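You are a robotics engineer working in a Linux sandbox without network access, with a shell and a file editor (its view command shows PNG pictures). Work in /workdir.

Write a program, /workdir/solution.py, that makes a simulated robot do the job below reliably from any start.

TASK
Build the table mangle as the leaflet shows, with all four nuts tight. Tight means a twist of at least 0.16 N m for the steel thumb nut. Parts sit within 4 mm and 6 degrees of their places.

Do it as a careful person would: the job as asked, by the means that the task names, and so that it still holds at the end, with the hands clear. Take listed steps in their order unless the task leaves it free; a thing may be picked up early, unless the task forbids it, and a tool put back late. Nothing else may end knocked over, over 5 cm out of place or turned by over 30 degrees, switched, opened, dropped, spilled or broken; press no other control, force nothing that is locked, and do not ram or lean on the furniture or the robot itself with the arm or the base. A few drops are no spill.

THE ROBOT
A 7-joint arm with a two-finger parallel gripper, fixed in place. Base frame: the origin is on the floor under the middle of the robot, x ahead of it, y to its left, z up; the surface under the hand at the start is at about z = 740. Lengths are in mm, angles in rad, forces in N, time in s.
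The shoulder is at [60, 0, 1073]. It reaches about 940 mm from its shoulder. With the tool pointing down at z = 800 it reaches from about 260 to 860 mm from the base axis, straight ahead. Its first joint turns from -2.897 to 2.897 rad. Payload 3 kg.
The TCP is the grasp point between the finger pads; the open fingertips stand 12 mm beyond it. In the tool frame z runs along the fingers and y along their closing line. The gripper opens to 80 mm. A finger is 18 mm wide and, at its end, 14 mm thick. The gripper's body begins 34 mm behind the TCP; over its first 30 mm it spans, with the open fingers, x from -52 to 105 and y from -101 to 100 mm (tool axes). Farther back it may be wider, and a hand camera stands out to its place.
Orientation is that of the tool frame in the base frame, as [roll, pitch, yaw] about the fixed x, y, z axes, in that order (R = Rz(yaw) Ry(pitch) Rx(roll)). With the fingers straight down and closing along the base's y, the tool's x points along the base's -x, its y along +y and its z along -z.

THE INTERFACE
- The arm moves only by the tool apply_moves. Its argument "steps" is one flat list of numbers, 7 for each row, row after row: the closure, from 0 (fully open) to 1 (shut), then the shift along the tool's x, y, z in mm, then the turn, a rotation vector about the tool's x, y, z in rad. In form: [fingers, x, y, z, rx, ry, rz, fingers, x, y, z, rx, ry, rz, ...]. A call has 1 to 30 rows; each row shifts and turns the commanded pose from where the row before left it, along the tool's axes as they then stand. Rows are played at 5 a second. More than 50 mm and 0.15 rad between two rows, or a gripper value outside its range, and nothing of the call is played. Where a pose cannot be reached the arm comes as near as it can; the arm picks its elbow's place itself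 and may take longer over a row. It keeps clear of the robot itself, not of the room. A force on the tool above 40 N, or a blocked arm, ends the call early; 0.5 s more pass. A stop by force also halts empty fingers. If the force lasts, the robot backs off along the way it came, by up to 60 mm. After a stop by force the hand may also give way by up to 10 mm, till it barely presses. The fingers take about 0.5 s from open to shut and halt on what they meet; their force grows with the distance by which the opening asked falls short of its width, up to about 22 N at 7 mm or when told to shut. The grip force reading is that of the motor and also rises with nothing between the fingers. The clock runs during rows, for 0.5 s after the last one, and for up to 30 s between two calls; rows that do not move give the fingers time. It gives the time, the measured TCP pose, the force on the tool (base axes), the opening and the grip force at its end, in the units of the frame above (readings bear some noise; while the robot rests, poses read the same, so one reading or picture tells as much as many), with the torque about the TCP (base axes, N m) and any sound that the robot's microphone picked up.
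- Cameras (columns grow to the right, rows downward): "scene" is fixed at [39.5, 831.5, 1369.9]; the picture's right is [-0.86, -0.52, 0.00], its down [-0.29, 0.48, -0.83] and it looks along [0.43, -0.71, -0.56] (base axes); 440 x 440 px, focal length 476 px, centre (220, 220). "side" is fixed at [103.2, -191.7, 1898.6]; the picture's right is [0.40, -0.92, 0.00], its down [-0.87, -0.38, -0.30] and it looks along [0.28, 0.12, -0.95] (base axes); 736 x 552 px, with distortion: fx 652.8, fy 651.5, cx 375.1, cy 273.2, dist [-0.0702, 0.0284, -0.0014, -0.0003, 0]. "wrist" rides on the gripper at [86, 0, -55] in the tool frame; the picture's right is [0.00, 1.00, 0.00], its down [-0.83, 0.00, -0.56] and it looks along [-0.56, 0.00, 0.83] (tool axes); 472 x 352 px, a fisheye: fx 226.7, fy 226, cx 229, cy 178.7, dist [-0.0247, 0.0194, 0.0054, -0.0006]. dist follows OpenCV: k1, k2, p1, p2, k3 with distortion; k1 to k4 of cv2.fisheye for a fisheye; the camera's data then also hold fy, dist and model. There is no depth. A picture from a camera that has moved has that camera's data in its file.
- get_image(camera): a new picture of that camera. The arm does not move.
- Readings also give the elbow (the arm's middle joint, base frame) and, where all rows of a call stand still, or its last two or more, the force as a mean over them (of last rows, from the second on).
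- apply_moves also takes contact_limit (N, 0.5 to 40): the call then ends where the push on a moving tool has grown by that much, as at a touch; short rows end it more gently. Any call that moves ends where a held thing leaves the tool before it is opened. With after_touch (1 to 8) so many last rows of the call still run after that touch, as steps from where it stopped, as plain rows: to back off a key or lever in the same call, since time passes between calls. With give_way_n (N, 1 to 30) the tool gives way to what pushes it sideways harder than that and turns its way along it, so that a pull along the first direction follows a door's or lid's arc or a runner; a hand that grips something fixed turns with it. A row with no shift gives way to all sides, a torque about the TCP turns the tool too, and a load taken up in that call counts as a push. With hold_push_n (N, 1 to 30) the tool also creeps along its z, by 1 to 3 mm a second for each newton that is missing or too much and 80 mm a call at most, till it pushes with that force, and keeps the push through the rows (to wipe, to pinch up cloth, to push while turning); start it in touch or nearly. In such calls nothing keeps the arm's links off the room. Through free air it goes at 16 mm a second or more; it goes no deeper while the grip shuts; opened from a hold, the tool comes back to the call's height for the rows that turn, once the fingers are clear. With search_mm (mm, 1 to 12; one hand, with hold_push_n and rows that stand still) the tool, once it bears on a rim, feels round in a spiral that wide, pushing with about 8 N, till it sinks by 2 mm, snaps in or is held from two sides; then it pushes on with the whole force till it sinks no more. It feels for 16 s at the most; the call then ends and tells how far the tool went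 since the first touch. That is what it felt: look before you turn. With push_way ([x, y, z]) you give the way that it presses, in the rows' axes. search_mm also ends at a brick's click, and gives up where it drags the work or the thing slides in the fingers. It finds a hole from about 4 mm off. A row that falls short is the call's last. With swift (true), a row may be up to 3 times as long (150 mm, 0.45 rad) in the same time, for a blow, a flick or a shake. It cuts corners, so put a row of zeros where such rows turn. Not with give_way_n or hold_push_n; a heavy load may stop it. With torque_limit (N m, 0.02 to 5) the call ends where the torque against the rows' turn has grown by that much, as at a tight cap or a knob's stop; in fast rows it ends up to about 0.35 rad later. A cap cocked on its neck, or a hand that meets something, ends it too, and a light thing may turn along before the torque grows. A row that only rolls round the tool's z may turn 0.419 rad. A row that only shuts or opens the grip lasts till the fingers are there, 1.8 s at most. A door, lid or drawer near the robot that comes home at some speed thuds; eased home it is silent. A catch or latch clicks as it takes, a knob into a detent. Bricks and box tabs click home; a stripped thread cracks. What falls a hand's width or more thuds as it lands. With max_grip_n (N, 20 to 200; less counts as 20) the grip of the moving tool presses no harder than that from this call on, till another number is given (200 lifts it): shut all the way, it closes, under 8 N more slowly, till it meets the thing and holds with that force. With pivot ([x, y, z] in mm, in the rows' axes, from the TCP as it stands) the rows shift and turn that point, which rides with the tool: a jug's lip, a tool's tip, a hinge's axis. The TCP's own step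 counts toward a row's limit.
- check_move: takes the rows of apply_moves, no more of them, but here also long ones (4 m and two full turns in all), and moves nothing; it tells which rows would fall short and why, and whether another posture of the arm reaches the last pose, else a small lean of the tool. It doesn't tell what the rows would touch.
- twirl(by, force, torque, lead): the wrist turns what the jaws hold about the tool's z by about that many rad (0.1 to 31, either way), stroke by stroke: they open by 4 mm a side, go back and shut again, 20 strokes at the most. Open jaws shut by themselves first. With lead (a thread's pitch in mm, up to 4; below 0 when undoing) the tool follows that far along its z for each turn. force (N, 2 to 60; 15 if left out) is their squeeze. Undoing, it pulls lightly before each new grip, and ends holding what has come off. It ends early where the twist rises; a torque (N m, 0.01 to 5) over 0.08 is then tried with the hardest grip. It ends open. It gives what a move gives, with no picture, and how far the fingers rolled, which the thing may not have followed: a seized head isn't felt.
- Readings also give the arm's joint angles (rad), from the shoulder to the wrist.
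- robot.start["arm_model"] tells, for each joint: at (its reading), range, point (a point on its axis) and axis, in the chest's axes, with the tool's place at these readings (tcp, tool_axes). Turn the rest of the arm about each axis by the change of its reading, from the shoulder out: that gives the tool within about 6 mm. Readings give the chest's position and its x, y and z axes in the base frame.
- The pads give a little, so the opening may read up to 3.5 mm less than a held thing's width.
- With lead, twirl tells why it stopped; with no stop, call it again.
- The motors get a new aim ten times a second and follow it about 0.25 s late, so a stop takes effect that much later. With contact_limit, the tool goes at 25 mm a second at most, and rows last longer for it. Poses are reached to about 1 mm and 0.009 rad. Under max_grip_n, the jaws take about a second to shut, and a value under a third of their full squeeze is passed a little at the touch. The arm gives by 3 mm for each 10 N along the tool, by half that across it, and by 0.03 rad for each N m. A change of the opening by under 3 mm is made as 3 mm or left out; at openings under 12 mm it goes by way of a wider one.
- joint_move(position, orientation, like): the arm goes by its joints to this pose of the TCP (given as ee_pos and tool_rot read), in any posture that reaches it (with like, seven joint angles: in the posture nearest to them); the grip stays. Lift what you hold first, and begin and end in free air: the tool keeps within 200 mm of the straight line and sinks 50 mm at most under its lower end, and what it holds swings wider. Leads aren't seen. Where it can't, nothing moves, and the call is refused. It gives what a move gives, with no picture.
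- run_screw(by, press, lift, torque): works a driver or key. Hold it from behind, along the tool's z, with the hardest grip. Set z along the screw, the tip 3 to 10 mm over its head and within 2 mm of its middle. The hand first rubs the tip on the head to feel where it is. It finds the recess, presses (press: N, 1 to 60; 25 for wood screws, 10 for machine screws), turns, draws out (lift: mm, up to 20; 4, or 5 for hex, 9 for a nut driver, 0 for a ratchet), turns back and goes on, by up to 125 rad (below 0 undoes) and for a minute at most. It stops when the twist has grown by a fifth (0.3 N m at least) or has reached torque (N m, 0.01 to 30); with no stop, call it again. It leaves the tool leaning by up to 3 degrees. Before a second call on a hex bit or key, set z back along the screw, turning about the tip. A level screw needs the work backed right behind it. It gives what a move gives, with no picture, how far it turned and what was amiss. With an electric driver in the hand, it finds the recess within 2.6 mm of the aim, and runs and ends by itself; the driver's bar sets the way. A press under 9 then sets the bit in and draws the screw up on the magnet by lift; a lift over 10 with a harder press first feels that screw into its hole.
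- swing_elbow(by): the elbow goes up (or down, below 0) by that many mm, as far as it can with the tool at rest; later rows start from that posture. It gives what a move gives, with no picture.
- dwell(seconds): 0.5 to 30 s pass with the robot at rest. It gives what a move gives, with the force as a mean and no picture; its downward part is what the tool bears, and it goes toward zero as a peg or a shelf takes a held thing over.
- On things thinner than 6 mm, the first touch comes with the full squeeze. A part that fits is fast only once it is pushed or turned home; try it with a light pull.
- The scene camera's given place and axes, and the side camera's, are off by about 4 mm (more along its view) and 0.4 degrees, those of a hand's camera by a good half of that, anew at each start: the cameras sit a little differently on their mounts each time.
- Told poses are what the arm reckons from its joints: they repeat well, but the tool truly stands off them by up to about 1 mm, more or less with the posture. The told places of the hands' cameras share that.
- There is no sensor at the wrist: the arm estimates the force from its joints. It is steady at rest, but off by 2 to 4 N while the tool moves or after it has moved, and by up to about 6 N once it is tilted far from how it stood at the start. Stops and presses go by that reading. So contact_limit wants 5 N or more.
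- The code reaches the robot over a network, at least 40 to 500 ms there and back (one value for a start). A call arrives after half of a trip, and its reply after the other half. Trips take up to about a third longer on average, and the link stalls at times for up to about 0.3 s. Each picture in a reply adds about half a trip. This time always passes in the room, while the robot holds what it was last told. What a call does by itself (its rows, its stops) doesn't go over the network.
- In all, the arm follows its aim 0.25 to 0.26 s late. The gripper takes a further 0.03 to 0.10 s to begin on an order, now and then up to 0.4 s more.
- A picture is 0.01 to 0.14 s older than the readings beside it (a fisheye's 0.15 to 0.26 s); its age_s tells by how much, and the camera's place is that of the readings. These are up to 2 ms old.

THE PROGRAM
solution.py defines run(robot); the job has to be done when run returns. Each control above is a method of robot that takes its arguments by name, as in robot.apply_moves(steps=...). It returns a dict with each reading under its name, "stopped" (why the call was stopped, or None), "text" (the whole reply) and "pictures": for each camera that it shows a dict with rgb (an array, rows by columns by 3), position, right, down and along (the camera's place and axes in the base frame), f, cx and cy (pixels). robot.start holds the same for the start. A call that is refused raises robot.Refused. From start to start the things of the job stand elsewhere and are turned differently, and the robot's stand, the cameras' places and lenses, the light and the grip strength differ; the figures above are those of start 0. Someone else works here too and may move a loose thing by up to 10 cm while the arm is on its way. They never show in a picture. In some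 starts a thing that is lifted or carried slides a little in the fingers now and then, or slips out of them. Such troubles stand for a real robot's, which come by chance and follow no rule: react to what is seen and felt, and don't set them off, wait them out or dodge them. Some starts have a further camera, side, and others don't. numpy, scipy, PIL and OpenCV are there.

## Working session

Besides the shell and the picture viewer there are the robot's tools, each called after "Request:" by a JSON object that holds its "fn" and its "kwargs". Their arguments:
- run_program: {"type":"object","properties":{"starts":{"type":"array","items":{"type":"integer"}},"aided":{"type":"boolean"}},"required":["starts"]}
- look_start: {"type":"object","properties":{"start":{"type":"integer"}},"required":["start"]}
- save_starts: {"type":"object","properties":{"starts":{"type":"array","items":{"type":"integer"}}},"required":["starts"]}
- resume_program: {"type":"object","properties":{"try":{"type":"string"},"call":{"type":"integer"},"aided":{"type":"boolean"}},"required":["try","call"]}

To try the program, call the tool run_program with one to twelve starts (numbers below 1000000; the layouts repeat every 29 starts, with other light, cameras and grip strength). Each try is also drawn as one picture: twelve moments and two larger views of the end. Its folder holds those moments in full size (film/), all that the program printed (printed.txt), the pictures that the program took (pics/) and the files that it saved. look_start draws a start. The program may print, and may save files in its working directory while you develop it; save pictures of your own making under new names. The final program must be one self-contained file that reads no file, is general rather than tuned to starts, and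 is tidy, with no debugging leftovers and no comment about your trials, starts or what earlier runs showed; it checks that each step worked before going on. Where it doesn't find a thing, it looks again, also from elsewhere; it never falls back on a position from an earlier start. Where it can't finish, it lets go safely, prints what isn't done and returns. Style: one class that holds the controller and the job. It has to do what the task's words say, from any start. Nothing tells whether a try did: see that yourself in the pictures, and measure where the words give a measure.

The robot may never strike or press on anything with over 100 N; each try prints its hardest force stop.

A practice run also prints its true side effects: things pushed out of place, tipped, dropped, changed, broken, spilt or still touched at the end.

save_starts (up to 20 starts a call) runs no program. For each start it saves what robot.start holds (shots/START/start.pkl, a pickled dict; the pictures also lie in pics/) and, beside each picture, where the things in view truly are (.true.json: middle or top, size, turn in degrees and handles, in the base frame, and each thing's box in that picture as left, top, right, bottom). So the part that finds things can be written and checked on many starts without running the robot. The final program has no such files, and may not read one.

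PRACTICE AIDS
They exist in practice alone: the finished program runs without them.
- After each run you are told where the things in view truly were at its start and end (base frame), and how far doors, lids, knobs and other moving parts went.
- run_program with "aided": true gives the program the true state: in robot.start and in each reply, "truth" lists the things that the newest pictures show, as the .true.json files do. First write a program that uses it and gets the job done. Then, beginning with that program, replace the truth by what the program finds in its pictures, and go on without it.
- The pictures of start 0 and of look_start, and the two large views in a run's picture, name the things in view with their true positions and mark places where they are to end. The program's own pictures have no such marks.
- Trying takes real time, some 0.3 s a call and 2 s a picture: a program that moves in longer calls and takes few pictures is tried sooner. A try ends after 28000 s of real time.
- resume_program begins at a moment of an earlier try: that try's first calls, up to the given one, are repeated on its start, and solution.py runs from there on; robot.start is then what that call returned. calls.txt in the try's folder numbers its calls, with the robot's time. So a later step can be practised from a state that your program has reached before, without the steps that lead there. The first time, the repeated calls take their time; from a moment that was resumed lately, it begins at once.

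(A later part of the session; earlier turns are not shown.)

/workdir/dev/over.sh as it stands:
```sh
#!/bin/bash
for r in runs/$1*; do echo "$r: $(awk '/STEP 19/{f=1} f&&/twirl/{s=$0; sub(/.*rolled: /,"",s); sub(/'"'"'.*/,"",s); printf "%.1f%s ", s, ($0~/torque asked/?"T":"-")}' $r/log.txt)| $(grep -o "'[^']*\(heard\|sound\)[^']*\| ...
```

Request:
{"fn": "run_program", "kwargs": {"starts": [467,473,475,476,477,478,480,481,482,483,485,486]}}

```text
start 467: the program ran to its end; ended at 1864 s after 637 calls; force stops 0; side effects: none; picture: runs/042_start467/film.png
truly, at the start (base frame, mm): black bearing middle [727.0, 141.0, 752.0], turned 63.0 degrees; black bearing middle [548.0, 454.0, 752.0], turned 114.0 degrees; cream bearing middle [726.0, -46.0, 760.0], turned -170.0 degrees; cream bearing middle [412.0, 242.0, 760.0], turned 83.0 degrees; pressure pad middle [427.0, 457.0, 747.0], turned -53.0 degrees; pressure pad middle [733.0, 288.0, 747.0], turned -125.0 degrees; brass bridge middle [575.0, 270.0, 745.0], turned 112.0 degrees; brass bridge middle [671.0, 481.0, 745.0], turned -100.0 degrees; red buffer middle [544.0, 332.0, 749.0], turned 86.0 degrees; red buffer middle [363.0, -2.0, 749.0], turned -14.0 degrees; red buffer middle [645.0, 225.0, 749.0], turned -62.0 degrees; red buffer middle [405.0, 314.0, 749.0], turned 141.0 degrees; crank roller middle [606.0, -326.0, 784.0], turned -90.0 degrees; plain roller middle [584.0, -436.0, 784.0], turned -90.0 degrees; drip pan middle [452.0, 58.0, 749.0], turned 113.0 degrees; feed board middle [433.0, -130.0, 747.0], turned 44.0 degrees
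truly, at the end (base frame, mm): black bearing middle [593.0, -160.0, 792.0], turned 90.0 degrees; black bearing middle [594.0, 60.0, 792.0], turned 90.0 degrees; cream bearing middle [594.0, -160.0, 825.0], turned 90.0 degrees; cream bearing middle [594.0, 60.0, 825.0], turned 90.0 degrees; pressure pad middle [594.0, 60.0, 852.0], turned -90.0 degrees; pressure pad middle [594.0, -160.0, 852.0], turned -90.0 degrees; brass bridge middle [593.0, 60.0, 882.0], turned 90.0 degrees; brass bridge middle [593.0, -160.0, 882.0], turned -90.0 degrees; red buffer middle [568.0, 60.0, 868.0], turned 23.0 degrees; red buffer middle [620.0, -161.0, 868.0], turned -59.0 degrees; red buffer middle [621.0, 60.0, 868.0], turned -109.0 degrees; red buffer middle [568.0, -160.0, 868.0], turned 69.0 degrees; crank roller middle [593.0, -73.0, 798.0], turned 180.0 degrees; plain roller middle [595.0, -51.0, 838.0], turned 0.0 degrees; drip pan middle [595.0, -51.0, 761.0], turned 90.0 degrees; feed board middle [539.0, -51.0, 809.0], turned 90.0 degrees
calls | 637 | real 1918 cpu 110 | [634] Done

start 473: the program ran to its end; ended at 1878 s after 673 calls; force stops 0; side effects: none; picture: runs/042_start473/film.png
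truly, at the start (base frame, mm): black bearing middle [651.0, 327.0, 752.0], turned -25.0 degrees; black bearing middle [380.0, 554.0, 752.0], turned 156.0 degrees; cream bearing middle [572.0, 473.0, 760.0], turned 153.0 degrees; cream bearing middle [228.0, 484.0, 760.0], turned -21.0 degrees; pressure pad middle [104.0, 555.0, 747.0], turned 54.0 degrees; pressure pad middle [265.0, 771.0, 747.0], turned -175.0 degrees; brass bridge middle [173.0, 400.0, 745.0], turned -80.0 degrees; brass bridge middle [462.0, 706.0, 745.0], turned 68.0 degrees; red buffer middle [270.0, 665.0, 749.0], turned 56.0 degrees; red buffer middle [477.0, 485.0, 749.0], turned -121.0 degrees; red buffer middle [485.0, 534.0, 749.0], turned -153.0 degrees; red buffer middle [279.0, 572.0, 749.0], turned -113.0 degrees; crank roller middle [730.0, 127.0, 784.0], turned -45.0 degrees; plain roller middle [792.0, 34.0, 784.0], turned -45.0 degrees; drip pan middle [321.0, 264.0, 749.0], turned 135.0 degrees; feed board middle [477.0, 84.0, 747.0], turned -51.0 degrees
truly, at the end (base frame, mm): black bearing middle [604.0, 236.0, 792.0], turned -45.0 degrees; black bearing middle [448.0, 392.0, 792.0], turned 135.0 degrees; cream bearing middle [449.0, 392.0, 825.0], turned 135.0 degrees; cream bearing middle [604.0, 237.0, 825.0], turned -45.0 degrees; pressure pad middle [448.0, 392.0, 852.0], turned -45.0 degrees; pressure pad middle [604.0, 236.0, 852.0], turned 134.0 degrees; brass bridge middle [447.0, 391.0, 882.0], turned -45.0 degrees; brass bridge middle [604.0, 235.0, 882.0], turned -45.0 degrees; red buffer middle [430.0, 373.0, 868.0], turned 11.0 degrees; red buffer middle [622.0, 254.0, 868.0], turned -112.0 degrees; red buffer middle [586.0, 218.0, 868.0], turned -147.0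 degrees; red buffer middle [467.0, 410.0, 868.0], turned -157.0 degrees; crank roller middle [542.0, 298.0, 798.0], turned -135.0 degrees; plain roller middle [526.0, 315.0, 838.0], turned 45.0 degrees; drip pan middle [527.0, 314.0, 761.0], turned 135.0 degrees; feed board middle [487.0, 274.0, 809.0], turned 135.0 degrees
calls | 673 | real 1982 cpu 138 | [670] Done

start 475: the program ran to its end; ended at 2163 s after 862 calls; force stops 0; side effects: none; picture: runs/042_start475/film.png
truly, at the start (base frame, mm): black bearing middle [602.0, 179.0, 752.0], turned 29.0 degrees; black bearing middle [651.0, 81.0, 752.0], turned 165.0 degrees; cream bearing middle [375.0, 348.0, 760.0], turned -1.0 degrees; cream bearing middle [651.0, 365.0, 760.0], turned -61.0 degrees; pressure pad middle [460.0, 389.0, 747.0], turned -131.0 degrees; pressure pad middle [600.0, 466.0, 747.0], turned -85.0 degrees; brass bridge middle [455.0, 259.0, 745.0], turned -112.0 degrees; brass bridge middle [444.0, 467.0, 745.0], turned 102.0 degrees; red buffer middle [534.0, 223.0, 749.0], turned -57.0 degrees; red buffer middle [518.0, 315.0, 749.0], turned 68.0 degrees; red buffer middle [297.0, 342.0, 749.0], turned 143.0 degrees; red buffer middle [310.0, 276.0, 749.0], turned -30.0 degrees; crank roller middle [506.0, -326.0, 784.0], turned -90.0 degrees; plain roller middle [484.0, -436.0, 784.0], turned -90.0 degrees; drip pan middle [304.0, 50.0, 749.0], turned -86.0 degrees; feed board middle [299.0, -192.0, 747.0], turned -94.0 degrees
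truly, at the end (base frame, mm): black bearing middle [494.0, 60.0, 792.0], turned -89.0 degrees; black bearing middle [494.0, -161.0, 792.0], turned 90.0 degrees; cream bearing middle [495.0, 60.0, 825.0], turned -90.0 degrees; cream bearing middle [494.0, -160.0, 825.0], turned -90.0 degrees; pressure pad middle [495.0, -160.0, 852.0], turned 90.0 degrees; pressure pad middle [495.0, 60.0, 852.0], turned -90.0 degrees; brass bridge middle [494.0, -161.0, 882.0], turned -90.0 degrees; brass bridge middle [495.0, 60.0, 882.0], turned 90.0 degrees; red buffer middle [521.0, 60.0, 868.0], turned -106.0 degrees; red buffer middle [469.0, 60.0, 868.0], turned 11.0 degrees; red buffer middle [520.0, -160.0, 868.0], turned 65.0 degrees; red buffer middle [468.0, -160.0, 868.0], turned -112.0 degrees; crank roller middle [495.0, -73.0, 798.0], turned 180.0 degrees; plain roller middle [495.0, -50.0, 838.0], turned 0.0 degrees; drip pan middle [494.0, -51.0, 761.0], turned 90.0 degrees; feed board middle [439.0, -51.0, 809.0], turned 90.0 degrees
calls | 862 | real 2184 cpu 186 | [859] Done

start 476: the program ran to its end; ended at 1930 s after 633 calls; force stops 0; side effects: none; picture: runs/042_start476/film.png
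truly, at the start (base frame, mm): black bearing middle [525.0, 327.0, 752.0], turned -118.0 degrees; black bearing middle [598.0, 603.0, 752.0], turned -67.0 degrees; cream bearing middle [549.0, 522.0, 760.0], turned 83.0 degrees; cream bearing middle [349.0, 465.0, 760.0], turned -6.0 degrees; pressure pad middle [675.0, 294.0, 747.0], turned 168.0 degrees; pressure pad middle [668.0, 170.0, 747.0], turned -44.0 degrees; brass bridge middle [337.0, 357.0, 745.0], turned 171.0 degrees; brass bridge middle [690.0, 377.0, 745.0], turned -116.0 degrees; red buffer middle [339.0, 555.0, 749.0], turned -109.0 degrees; red buffer middle [513.0, 392.0, 749.0], turned 84.0 degrees; red buffer middle [484.0, 586.0, 749.0], turned 31.0 degrees; red buffer middle [675.0, 457.0, 749.0], turned 12.0 degrees; crank roller middle [556.0, -176.0, 784.0], turned -90.0 degrees; plain roller middle [534.0, -286.0, 784.0], turned -90.0 degrees; drip pan middle [363.0, 210.0, 749.0], turned 96.0 degrees; feed board middle [377.0, 58.0, 747.0], turned 180.0 degrees
truly, at the end (base frame, mm): black bearing middle [544.0, 210.0, 792.0], turned -90.0 degrees; black bearing middle [544.0, -10.0, 792.0], turned -89.0 degrees; cream bearing middle [544.0, -10.0, 825.0], turned 90.0 degrees; cream bearing middle [544.0, 211.0, 825.0], turned -90.0 degrees; pressure pad middle [543.0, 211.0, 852.0], turned 90.0 degrees; pressure pad middle [544.0, -10.0, 852.0], turned -90.0 degrees; brass bridge middle [543.0, 211.0, 882.0], turned 90.0 degrees; brass bridge middle [543.0, -10.0, 882.0], turned -90.0 degrees; red buffer middle [518.0, 211.0, 868.0], turned 157.0 degrees; red buffer middle [518.0, -10.0, 868.0], turned 21.0 degrees; red buffer middle [570.0, 210.0, 868.0], turned -50.0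 degrees; red buffer middle [571.0, -10.0, 868.0], turned -45.0 degrees; crank roller middle [544.0, 77.0, 798.0], turned -180.0 degrees; plain roller middle [545.0, 102.0, 838.0], turned 0.0 degrees; drip pan middle [544.0, 99.0, 761.0], turned 90.0 degrees; feed board middle [488.0, 100.0, 809.0], turned -90.0 degrees
calls | 633 | real 1872 cpu 94 | [630] Done

start 477: the program ran to its end; ended at 5502 s after 762 calls; force stops 0; side effects: none; picture: runs/042_start477/film.png
truly, at the start (base frame, mm): black bearing middle [685.0, 187.0, 752.0], turned -92.0 degrees; black bearing middle [426.0, 546.0, 752.0], turned 75.0 degrees; cream bearing middle [389.0, 442.0, 760.0], turned 74.0 degrees; cream bearing middle [490.0, 461.0, 760.0], turned 30.0 degrees; pressure pad middle [343.0, 626.0, 747.0], turned -110.0 degrees; pressure pad middle [629.0, 503.0, 747.0], turned 158.0 degrees; brass bridge middle [668.0, 382.0, 745.0], turned 52.0 degrees; brass bridge middle [712.0, 574.0, 745.0], turned -165.0 degrees; red buffer middle [321.0, 527.0, 749.0], turned -92.0 degrees; red buffer middle [578.0, 330.0, 749.0], turned 57.0 degrees; red buffer middle [502.0, 386.0, 749.0], turned 57.0 degrees; red buffer middle [445.0, 370.0, 749.0], turned 86.0 degrees; crank roller middle [556.0, -126.0, 784.0], turned -90.0 degrees; plain roller middle [534.0, -236.0, 784.0], turned -90.0 degrees; drip pan middle [337.0, 263.0, 749.0], turned -87.0 degrees; feed board middle [364.0, 47.0, 747.0], turned 77.0 degrees
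truly, at the end (base frame, mm): black bearing middle [544.0, 39.0, 792.0], turned -90.0 degrees; black bearing middle [544.0, 260.0, 792.0], turned -91.0 degrees; cream bearing middle [545.0, 40.0, 825.0], turned -90.0 degrees; cream bearing middle [545.0, 261.0, 825.0], turned -89.0 degrees; pressure pad middle [543.0, 40.0, 852.0], turned 90.0 degrees; pressure pad middle [544.0, 260.0, 852.0], turned 91.0 degrees; brass bridge middle [543.0, 40.0, 882.0], turned -91.0 degrees; brass bridge middle [545.0, 260.0, 882.0], turned 88.0 degrees; red buffer middle [570.0, 260.0, 868.0], turned -172.0 degrees; red buffer middle [571.0, 40.0, 868.0], turned 80.0 degrees; red buffer middle [518.0, 39.0, 868.0], turned -22.0 degrees; red buffer middle [519.0, 260.0, 868.0], turned 24.0 degrees; crank roller middle [544.0, 129.0, 798.0], turned 180.0 degrees; plain roller middle [545.0, 151.0, 838.0], turned 0.0 degrees; drip pan middle [545.0, 150.0, 761.0], turned -90.0 degrees; feed board middle [364.0, 47.0, 747.0], turned 77.0 degrees
calls | 762 | real 9875 cpu 153 | Gave up: the nut does not come tight. | Not built in: feed board

start 478: the program ran to its end; ended at 1885 s after 651 calls; force stops 0; side effects: none; picture: runs/042_start478/film.png
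truly, at the start (base frame, mm): black bearing middle [311.0, 534.0, 752.0], turned 137.0 degrees; black bearing middle [357.0, 430.0, 752.0], turned -70.0 degrees; cream bearing middle [598.0, 392.0, 760.0], turned 176.0 degrees; cream bearing middle [262.0, 320.0, 760.0], turned 84.0 degrees; pressure pad middle [429.0, 733.0, 747.0], turned -82.0 degrees; pressure pad middle [215.0, 593.0, 747.0], turned -69.0 degrees; brass bridge middle [456.0, 517.0, 745.0], turned -26.0 degrees; brass bridge middle [118.0, 525.0, 745.0], turned 133.0 degrees; red buffer middle [171.0, 337.0, 749.0], turned 28.0 degrees; red buffer middle [314.0, 353.0, 749.0], turned 143.0 degrees; red buffer middle [331.0, 619.0, 749.0], turned 100.0 degrees; red buffer middle [196.0, 466.0, 749.0], turned -77.0 degrees; crank roller middle [730.0, 127.0, 784.0], turned -45.0 degrees; plain roller middle [792.0, 34.0, 784.0], turned -45.0 degrees; drip pan middle [354.0, 252.0, 749.0], turned 56.0 degrees; feed board middle [480.0, 151.0, 747.0], turned 164.0 degrees
truly, at the end (base frame, mm): black bearing middle [448.0, 392.0, 792.0], turned 135.0 degrees; black bearing middle [604.0, 236.0, 792.0], turned 135.0 degrees; cream bearing middle [605.0, 237.0, 825.0], turned 135.0 degrees; cream bearing middle [448.0, 391.0, 825.0], turned 135.0 degrees; pressure pad middle [605.0, 236.0, 852.0], turned -45.0 degrees; pressure pad middle [448.0, 391.0, 852.0], turned -45.0 degrees; brass bridge middle [605.0, 236.0, 882.0], turned -45.0 degrees; brass bridge middle [448.0, 391.0, 882.0], turned 135.0 degrees; red buffer middle [430.0, 373.0, 868.0], turned -22.0 degrees; red buffer middle [623.0, 255.0, 868.0], turned 123.0 degrees; red buffer middle [586.0, 217.0, 868.0], turned 53.0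 degrees; red buffer middle [467.0, 410.0, 868.0], turned -132.0 degrees; crank roller middle [542.0, 297.0, 798.0], turned -135.0 degrees; plain roller middle [526.0, 315.0, 838.0], turned 45.0 degrees; drip pan middle [526.0, 315.0, 761.0], turned 135.0 degrees; feed board middle [487.0, 275.0, 809.0], turned -45.0 degrees
calls | 651 | real 1859 cpu 111 | [648] Done

start 480: the program ran to its end; ended at 1856 s after 697 calls; force stops 0; side effects: none; picture: runs/042_start480/film.png
truly, at the start (base frame, mm): black bearing middle [109.0, 478.0, 752.0], turned 163.0 degrees; black bearing middle [512.0, 407.0, 752.0], turned 62.0 degrees; cream bearing middle [244.0, 821.0, 760.0], turned 54.0 degrees; cream bearing middle [165.0, 601.0, 760.0], turned -88.0 degrees; pressure pad middle [333.0, 724.0, 747.0], turned -177.0 degrees; pressure pad middle [323.0, 609.0, 747.0], turned 140.0 degrees; brass bridge middle [-51.0, 697.0, 745.0], turned 81.0 degrees; brass bridge middle [86.0, 694.0, 745.0], turned -35.0 degrees; red buffer middle [100.0, 833.0, 749.0], turned -81.0 degrees; red buffer middle [-23.0, 592.0, 749.0], turned -111.0 degrees; red buffer middle [37.0, 518.0, 749.0], turned -48.0 degrees; red buffer middle [204.0, 475.0, 749.0], turned -81.0 degrees; crank roller middle [588.0, 198.0, 784.0], turned -45.0 degrees; plain roller middle [651.0, 105.0, 784.0], turned -45.0 degrees; drip pan middle [203.0, 351.0, 749.0], turned -29.0 degrees; feed board middle [373.0, 89.0, 747.0], turned -57.0 degrees
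truly, at the end (base frame, mm): black bearing middle [306.0, 463.0, 792.0], turned 135.0 degrees; black bearing middle [463.0, 307.0, 792.0], turned -44.0 degrees; cream bearing middle [463.0, 308.0, 825.0], turned -45.0 degrees; cream bearing middle [306.0, 462.0, 825.0], turned 135.0 degrees; pressure pad middle [306.0, 462.0, 852.0], turned -45.0 degrees; pressure pad middle [463.0, 306.0, 852.0], turned 135.0 degrees; brass bridge middle [306.0, 462.0, 882.0], turned -45.0 degrees; brass bridge middle [462.0, 306.0, 882.0], turned -45.0 degrees; red buffer middle [481.0, 326.0, 868.0], turned -149.0 degrees; red buffer middle [288.0, 444.0, 868.0], turned 165.0 degrees; red buffer middle [325.0, 481.0, 868.0], turned -116.0 degrees; red buffer middle [444.0, 289.0, 868.0], turned -157.0 degrees; crank roller middle [401.0, 369.0, 798.0], turned -135.0 degrees; plain roller middle [384.0, 386.0, 838.0], turned 45.0 degrees; drip pan middle [385.0, 384.0, 761.0], turned -45.0 degrees; feed board middle [346.0, 345.0, 809.0], turned -45.0 degrees
calls | 697 | real 1913 cpu 126 | [694] Done

start 481: the program ran to its end; ended at 2038 s after 774 calls; force stops 0; side effects: none; picture: runs/042_start481/film.png
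truly, at the start (base frame, mm): black bearing middle [349.0, 302.0, 752.0], turned -79.0 degrees; black bearing middle [645.0, 214.0, 752.0], turned -82.0 degrees; cream bearing middle [661.0, 71.0, 760.0], turned -160.0 degrees; cream bearing middle [512.0, 274.0, 760.0], turned 103.0 degrees; pressure pad middle [564.0, 389.0, 747.0], turned 20.0 degrees; pressure pad middle [641.0, 332.0, 747.0], turned -40.0 degrees; brass bridge middle [446.0, 513.0, 745.0], turned -178.0 degrees; brass bridge middle [476.0, 333.0, 745.0], turned 109.0 degrees; red buffer middle [463.0, 408.0, 749.0], turned 22.0 degrees; red buffer middle [354.0, 388.0, 749.0], turned -174.0 degrees; red buffer middle [317.0, 240.0, 749.0], turned -140.0 degrees; red buffer middle [318.0, 80.0, 749.0], turned 105.0 degrees; crank roller middle [556.0, -226.0, 784.0], turned -90.0 degrees; plain roller middle [534.0, -336.0, 784.0], turned -90.0 degrees; drip pan middle [402.0, 151.0, 749.0], turned 100.0 degrees; feed board middle [380.0, -46.0, 747.0], turned -99.0 degrees
truly, at the end (base frame, mm): black bearing middle [545.0, 160.0, 792.0], turned -90.0 degrees; black bearing middle [544.0, -60.0, 792.0], turned -89.0 degrees; cream bearing middle [544.0, 160.0, 825.0], turned 90.0 degrees; cream bearing middle [544.0, -60.0, 825.0], turned 90.0 degrees; pressure pad middle [543.0, -60.0, 852.0], turned -90.0 degrees; pressure pad middle [545.0, 160.0, 852.0], turned -90.0 degrees; brass bridge middle [545.0, 160.0, 882.0], turned 91.0 degrees; brass bridge middle [543.0, -60.0, 882.0], turned 90.0 degrees; red buffer middle [571.0, 160.0, 868.0], turned -44.0 degrees; red buffer middle [519.0, 160.0, 868.0], turned 114.0 degrees; red buffer middle [518.0, -60.0, 868.0], turned 171.0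 degrees; red buffer middle [570.0, -60.0, 868.0], turned 60.0 degrees; crank roller middle [545.0, 28.0, 798.0], turned 180.0 degrees; plain roller middle [545.0, 50.0, 838.0], turned 0.0 degrees; drip pan middle [544.0, 50.0, 761.0], turned -90.0 degrees; feed board middle [489.0, 49.0, 809.0], turned -90.0 degrees
calls | 774 | real 2096 cpu 167 | [771] Done

start 482: the program ran to its end; ended at 1940 s after 740 calls; force stops 0; side effects: none; picture: runs/042_start482/film.png
truly, at the start (base frame, mm): black bearing middle [394.0, 716.0, 752.0], turned -30.0 degrees; black bearing middle [647.0, 395.0, 752.0], turned 143.0 degrees; cream bearing middle [303.0, 799.0, 760.0], turned -104.0 degrees; cream bearing middle [617.0, 524.0, 760.0], turned -122.0 degrees; pressure pad middle [184.0, 608.0, 747.0], turned -132.0 degrees; pressure pad middle [430.0, 600.0, 747.0], turned 46.0 degrees; brass bridge middle [96.0, 534.0, 745.0], turned 162.0 degrees; brass bridge middle [217.0, 445.0, 745.0], turned -57.0 degrees; red buffer middle [405.0, 503.0, 749.0], turned -110.0 degrees; red buffer middle [345.0, 478.0, 749.0], turned -85.0 degrees; red buffer middle [106.0, 691.0, 749.0], turned 43.0 degrees; red buffer middle [260.0, 563.0, 749.0], turned -64.0 degrees; crank roller middle [730.0, 198.0, 784.0], turned -45.0 degrees; plain roller middle [792.0, 105.0, 784.0], turned -45.0 degrees; drip pan middle [338.0, 367.0, 749.0], turned -62.0 degrees; feed board middle [508.0, 193.0, 747.0], turned -29.0 degrees
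truly, at the end (base frame, mm): black bearing middle [448.0, 463.0, 792.0], turned -45.0 degrees; black bearing middle [604.0, 306.0, 792.0], turned 135.0 degrees; cream bearing middle [605.0, 307.0, 825.0], turned 135.0 degrees; cream bearing middle [449.0, 463.0, 825.0], turned 135.0 degrees; pressure pad middle [448.0, 462.0, 852.0], turned 134.0 degrees; pressure pad middle [603.0, 307.0, 852.0], turned -45.0 degrees; brass bridge middle [447.0, 462.0, 882.0], turned 135.0 degrees; brass bridge middle [603.0, 306.0, 882.0], turned -45.0 degrees; red buffer middle [622.0, 325.0, 868.0], turned -147.0 degrees; red buffer middle [585.0, 288.0, 868.0], turned -159.0 degrees; red buffer middle [430.0, 444.0, 868.0], turned -22.0 degrees; red buffer middle [467.0, 481.0, 868.0], turned -115.0 degrees; crank roller middle [542.0, 369.0, 798.0], turned -135.0 degrees; plain roller middle [526.0, 386.0, 838.0], turned 45.0 degrees; drip pan middle [527.0, 386.0, 761.0], turned -45.0 degrees; feed board middle [488.0, 346.0, 809.0], turned 135.0 degrees
calls | 740 | real 1876 cpu 119 | [737] Done

start 483: the program ran to its end; ended at 1776 s after 697 calls; force stops 0; side effects: none; picture: runs/042_start483/film.png
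truly, at the start (base frame, mm): black bearing middle [88.0, 680.0, 752.0], turned -88.0 degrees; black bearing middle [199.0, 819.0, 752.0], turned 78.0 degrees; cream bearing middle [393.0, 675.0, 760.0], turned -153.0 degrees; cream bearing middle [493.0, 551.0, 760.0], turned -147.0 degrees; pressure pad middle [265.0, 722.0, 747.0], turned -119.0 degrees; pressure pad middle [-57.0, 809.0, 747.0], turned -76.0 degrees; brass bridge middle [-46.0, 654.0, 745.0], turned 103.0 degrees; brass bridge middle [-107.0, 722.0, 745.0], turned 147.0 degrees; red buffer middle [180.0, 699.0, 749.0], turned -90.0 degrees; red buffer middle [236.0, 661.0, 749.0], turned -84.0 degrees; red buffer middle [-12.0, 714.0, 749.0], turned -64.0 degrees; red buffer middle [70.0, 820.0, 749.0], turned 106.0 degrees; crank roller middle [588.0, 339.0, 784.0], turned -45.0 degrees; plain roller middle [651.0, 246.0, 784.0], turned -45.0 degrees; drip pan middle [176.0, 508.0, 749.0], turned 94.0 degrees; feed board middle [300.0, 373.0, 747.0], turned -109.0 degrees
truly, at the end (base frame, mm): black bearing middle [307.0, 604.0, 792.0], turned 134.0 degrees; black bearing middle [463.0, 448.0, 792.0], turned -45.0 degrees; cream bearing middle [307.0, 604.0, 825.0], turned 135.0 degrees; cream bearing middle [463.0, 448.0, 825.0], turned -45.0 degrees; pressure pad middle [306.0, 604.0, 852.0], turned 135.0 degrees; pressure pad middle [462.0, 448.0, 852.0], turned 135.0 degrees; brass bridge middle [462.0, 447.0, 882.0], turned -45.0 degrees; brass bridge middle [306.0, 603.0, 882.0], turned 135.0 degrees; red buffer middle [289.0, 585.0, 868.0], turned -161.0 degrees; red buffer middle [444.0, 429.0, 868.0], turned -23.0 degrees; red buffer middle [326.0, 622.0, 868.0], turned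 -144.0 degrees; red buffer middle [480.0, 467.0, 868.0], turned 62.0 degrees; crank roller middle [400.0, 511.0, 798.0], turned -135.0 degrees; plain roller middle [385.0, 527.0, 838.0], turned 45.0 degrees; drip pan middle [385.0, 526.0, 761.0], turned 136.0 degrees; feed board middle [346.0, 486.0, 809.0], turned -45.0 degrees
calls | 697 | real 1764 cpu 98 | [694] Done

start 485: the program ran to its end; ended at 2386 s after 735 calls; force stops 1, the hardest at 40 N; side effects: none; picture: runs/042_start485/film.png
truly, at the start (base frame, mm): black bearing middle [410.0, 405.0, 752.0], turned 171.0 degrees; black bearing middle [672.0, 81.0, 752.0], turned -34.0 degrees; cream bearing middle [637.0, 368.0, 760.0], turned 149.0 degrees; cream bearing middle [520.0, 318.0, 760.0], turned -25.0 degrees; pressure pad middle [660.0, 201.0, 747.0], turned -1.0 degrees; pressure pad middle [539.0, 607.0, 747.0], turned -116.0 degrees; brass bridge middle [349.0, 471.0, 745.0], turned 171.0 degrees; brass bridge middle [728.0, 488.0, 745.0], turned 27.0 degrees; red buffer middle [573.0, 261.0, 749.0], turned -179.0 degrees; red buffer middle [442.0, 524.0, 749.0], turned -6.0 degrees; red buffer middle [512.0, 396.0, 749.0], turned 51.0 degrees; red buffer middle [458.0, 310.0, 749.0], turned 38.0 degrees; crank roller middle [556.0, -226.0, 784.0], turned -90.0 degrees; plain roller middle [534.0, -336.0, 784.0], turned -90.0 degrees; drip pan middle [395.0, 156.0, 749.0], turned -79.0 degrees; feed board middle [508.0, -137.0, 747.0], turned -178.0 degrees
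truly, at the end (base frame, mm): black bearing middle [544.0, 161.0, 792.0], turned 90.0 degrees; black bearing middle [544.0, -60.0, 792.0], turned -91.0 degrees; cream bearing middle [544.0, 161.0, 825.0], turned 90.0 degrees; cream bearing middle [545.0, -60.0, 825.0], turned -90.0 degrees; pressure pad middle [544.0, -60.0, 852.0], turned -90.0 degrees; pressure pad middle [545.0, 161.0, 852.0], turned 90.0 degrees; brass bridge middle [544.0, 160.0, 882.0], turned 90.0 degrees; brass bridge middle [544.0, -60.0, 882.0], turned -89.0 degrees; red buffer middle [570.0, -60.0, 868.0], turned -8.0 degrees; red buffer middle [519.0, -59.0, 868.0], turned -84.0 degrees; red buffer middle [570.0, 161.0, 868.0], turned -16.0 degrees; red buffer middle [518.0, 160.0, 868.0], turned -22.0 degrees; crank roller middle [544.0, 28.0, 798.0], turned -180.0 degrees; plain roller middle [545.0, 51.0, 838.0], turned 0.0 degrees; drip pan middle [545.0, 49.0, 761.0], turned 90.0 degrees; feed board middle [489.0, 50.0, 809.0], turned -90.0 degrees
calls | 735 | real 2167 cpu 133 | [732] Done

start 486: the program ran to its end; ended at 2211 s after 779 calls; force stops 0; side effects: none; picture: runs/042_start486/film.png
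truly, at the start (base frame, mm): black bearing middle [355.0, 608.0, 752.0], turned -131.0 degrees; black bearing middle [501.0, 410.0, 752.0], turned -45.0 degrees; cream bearing middle [116.0, 711.0, 760.0], turned -36.0 degrees; cream bearing middle [-65.0, 723.0, 760.0], turned 19.0 degrees; pressure pad middle [156.0, 507.0, 747.0], turned -163.0 degrees; pressure pad middle [302.0, 724.0, 747.0], turned 121.0 degrees; brass bridge middle [177.0, 569.0, 745.0], turned 41.0 degrees; brass bridge middle [182.0, 843.0, 745.0], turned 75.0 degrees; red buffer middle [-9.0, 460.0, 749.0], turned -12.0 degrees; red buffer middle [241.0, 686.0, 749.0], turned -10.0 degrees; red buffer middle [-38.0, 508.0, 749.0], turned -38.0 degrees; red buffer middle [165.0, 762.0, 749.0], turned 38.0 degrees; crank roller middle [553.0, 233.0, 784.0], turned -45.0 degrees; plain roller middle [615.0, 140.0, 784.0], turned -45.0 degrees; drip pan middle [126.0, 390.0, 749.0], turned -34.0 degrees; feed board middle [278.0, 239.0, 747.0], turned -45.0 degrees
truly, at the end (base frame, mm): black bearing middle [427.0, 342.0, 792.0], turned 135.0 degrees; black bearing middle [271.0, 497.0, 792.0], turned 136.0 degrees; cream bearing middle [427.0, 342.0, 825.0], turned -45.0 degrees; cream bearing middle [271.0, 498.0, 825.0], turned -45.0 degrees; pressure pad middle [427.0, 341.0, 852.0], turned 135.0 degrees; pressure pad middle [271.0, 497.0, 852.0], turned 135.0 degrees; brass bridge middle [427.0, 341.0, 882.0], turned 135.0 degrees; brass bridge middle [271.0, 497.0, 882.0], turned 135.0 degrees; red buffer middle [290.0, 516.0, 868.0], turned -87.0 degrees; red buffer middle [446.0, 361.0, 868.0], turned -131.0 degrees; red buffer middle [409.0, 323.0, 868.0], turned -156.0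 degrees; red buffer middle [253.0, 480.0, 868.0], turned -22.0 degrees; crank roller middle [365.0, 404.0, 798.0], turned -135.0 degrees; plain roller middle [350.0, 420.0, 838.0], turned 45.0 degrees; drip pan middle [350.0, 420.0, 761.0], turned -45.0 degrees; feed board middle [311.0, 380.0, 809.0], turned -45.0 degrees
calls | 779 | real 2120 cpu 127 | [776] Done
```

```bash
cd /workdir; dev/over.sh 042
```

```text
runs/042_start467: 0.2T 1.0T 0.8T 0.2T | 
      1       [170] 4 cream bearing the cream bearing is not where it was
runs/042_start473: 1.0T 1.8T 0.0T 0.9T | 
      1       [84] 1 black bearing the black bearing is not where it was
runs/042_start475: 2.0T 2.2T 1.1T 2.1T |       1 heard: thud 
      1       [195] 3 crank roller stopped in row 5: the held thing left the tool; the commande
      1       [321] 7 pressure pad stopped in row 7: the held thing left the tool; the commande
      1       [591] 17 thumb nut the thumb nut is not on its seat
runs/042_start476: 2.9T 2.0T 17.5- 1.1T 14.3- 8.4T | 
runs/042_start477: 16.9- 18.9- 18.9- 18.9- 18.9- 16.9- 18.9- 18.9- 18.9- 18.9- 20.1- 18.9- 18.9- 18.9- 18.9- 20.1- 18.9- 18.9- 18.9- 18.9- 20.1- 18.9- 18.9- 18.9- 8.8- 20.1- 18.9- 18.9- 18.9- 18.9- 16.9- 18.9- 18.9- 12.6- 0.0- 20.1- 18.9- 18.9- 18.9- 18.9- 20.1- 18.9- 18.9- 18.9- 14.1- 20.1- 18.9- 18.9- 18.9- 18.9- | 
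      1       [365] 11 red buffer stopped in row 5: the held thing left the tool; the commande
      1       [496] 15 thumb nut stopped in row 5: the held thing left the tool; the commande
     10       [643] 19 feed board the nut does not come tight
runs/042_start478: 0.0T 0.7T 0.0T 3.4T | 
runs/042_start480: 0.8T 3.4T 6.4T 4.3T | 
runs/042_start481: 3.4T 11.8T 2.2T 3.8T | 
      1       [424] 9 red buffer the grip missed the red buffer
      1       [479] 11 red buffer the red buffer is not where it was
runs/042_start482: 1.8T 3.7T 2.7T 0.7T |       1 heard: thud 
      1       [76] 0 black bearing the red buffer is not where it was
      1       [463] 12 red buffer stopped in row 12: the held thing left the tool; the command
runs/042_start483: 0.0T 2.1T 0.0T 0.0T | 
runs/042_start485: 5.5T 7.1T 14.3- 3.6T 7.2T | 
      1       [167] 2 drip pan the drip pan is not on its seat
      1       [239] 4 cream bearing the cream bearing is not where it was
runs/042_start486: 0.7T 4.9T 5.3T 6.0T |       2 heard: thud 
      1       [395] 10 red buffer the red buffer is not on its seat
      1       [438] 11 red buffer stopped in row 16: the held thing left the tool; the command
```

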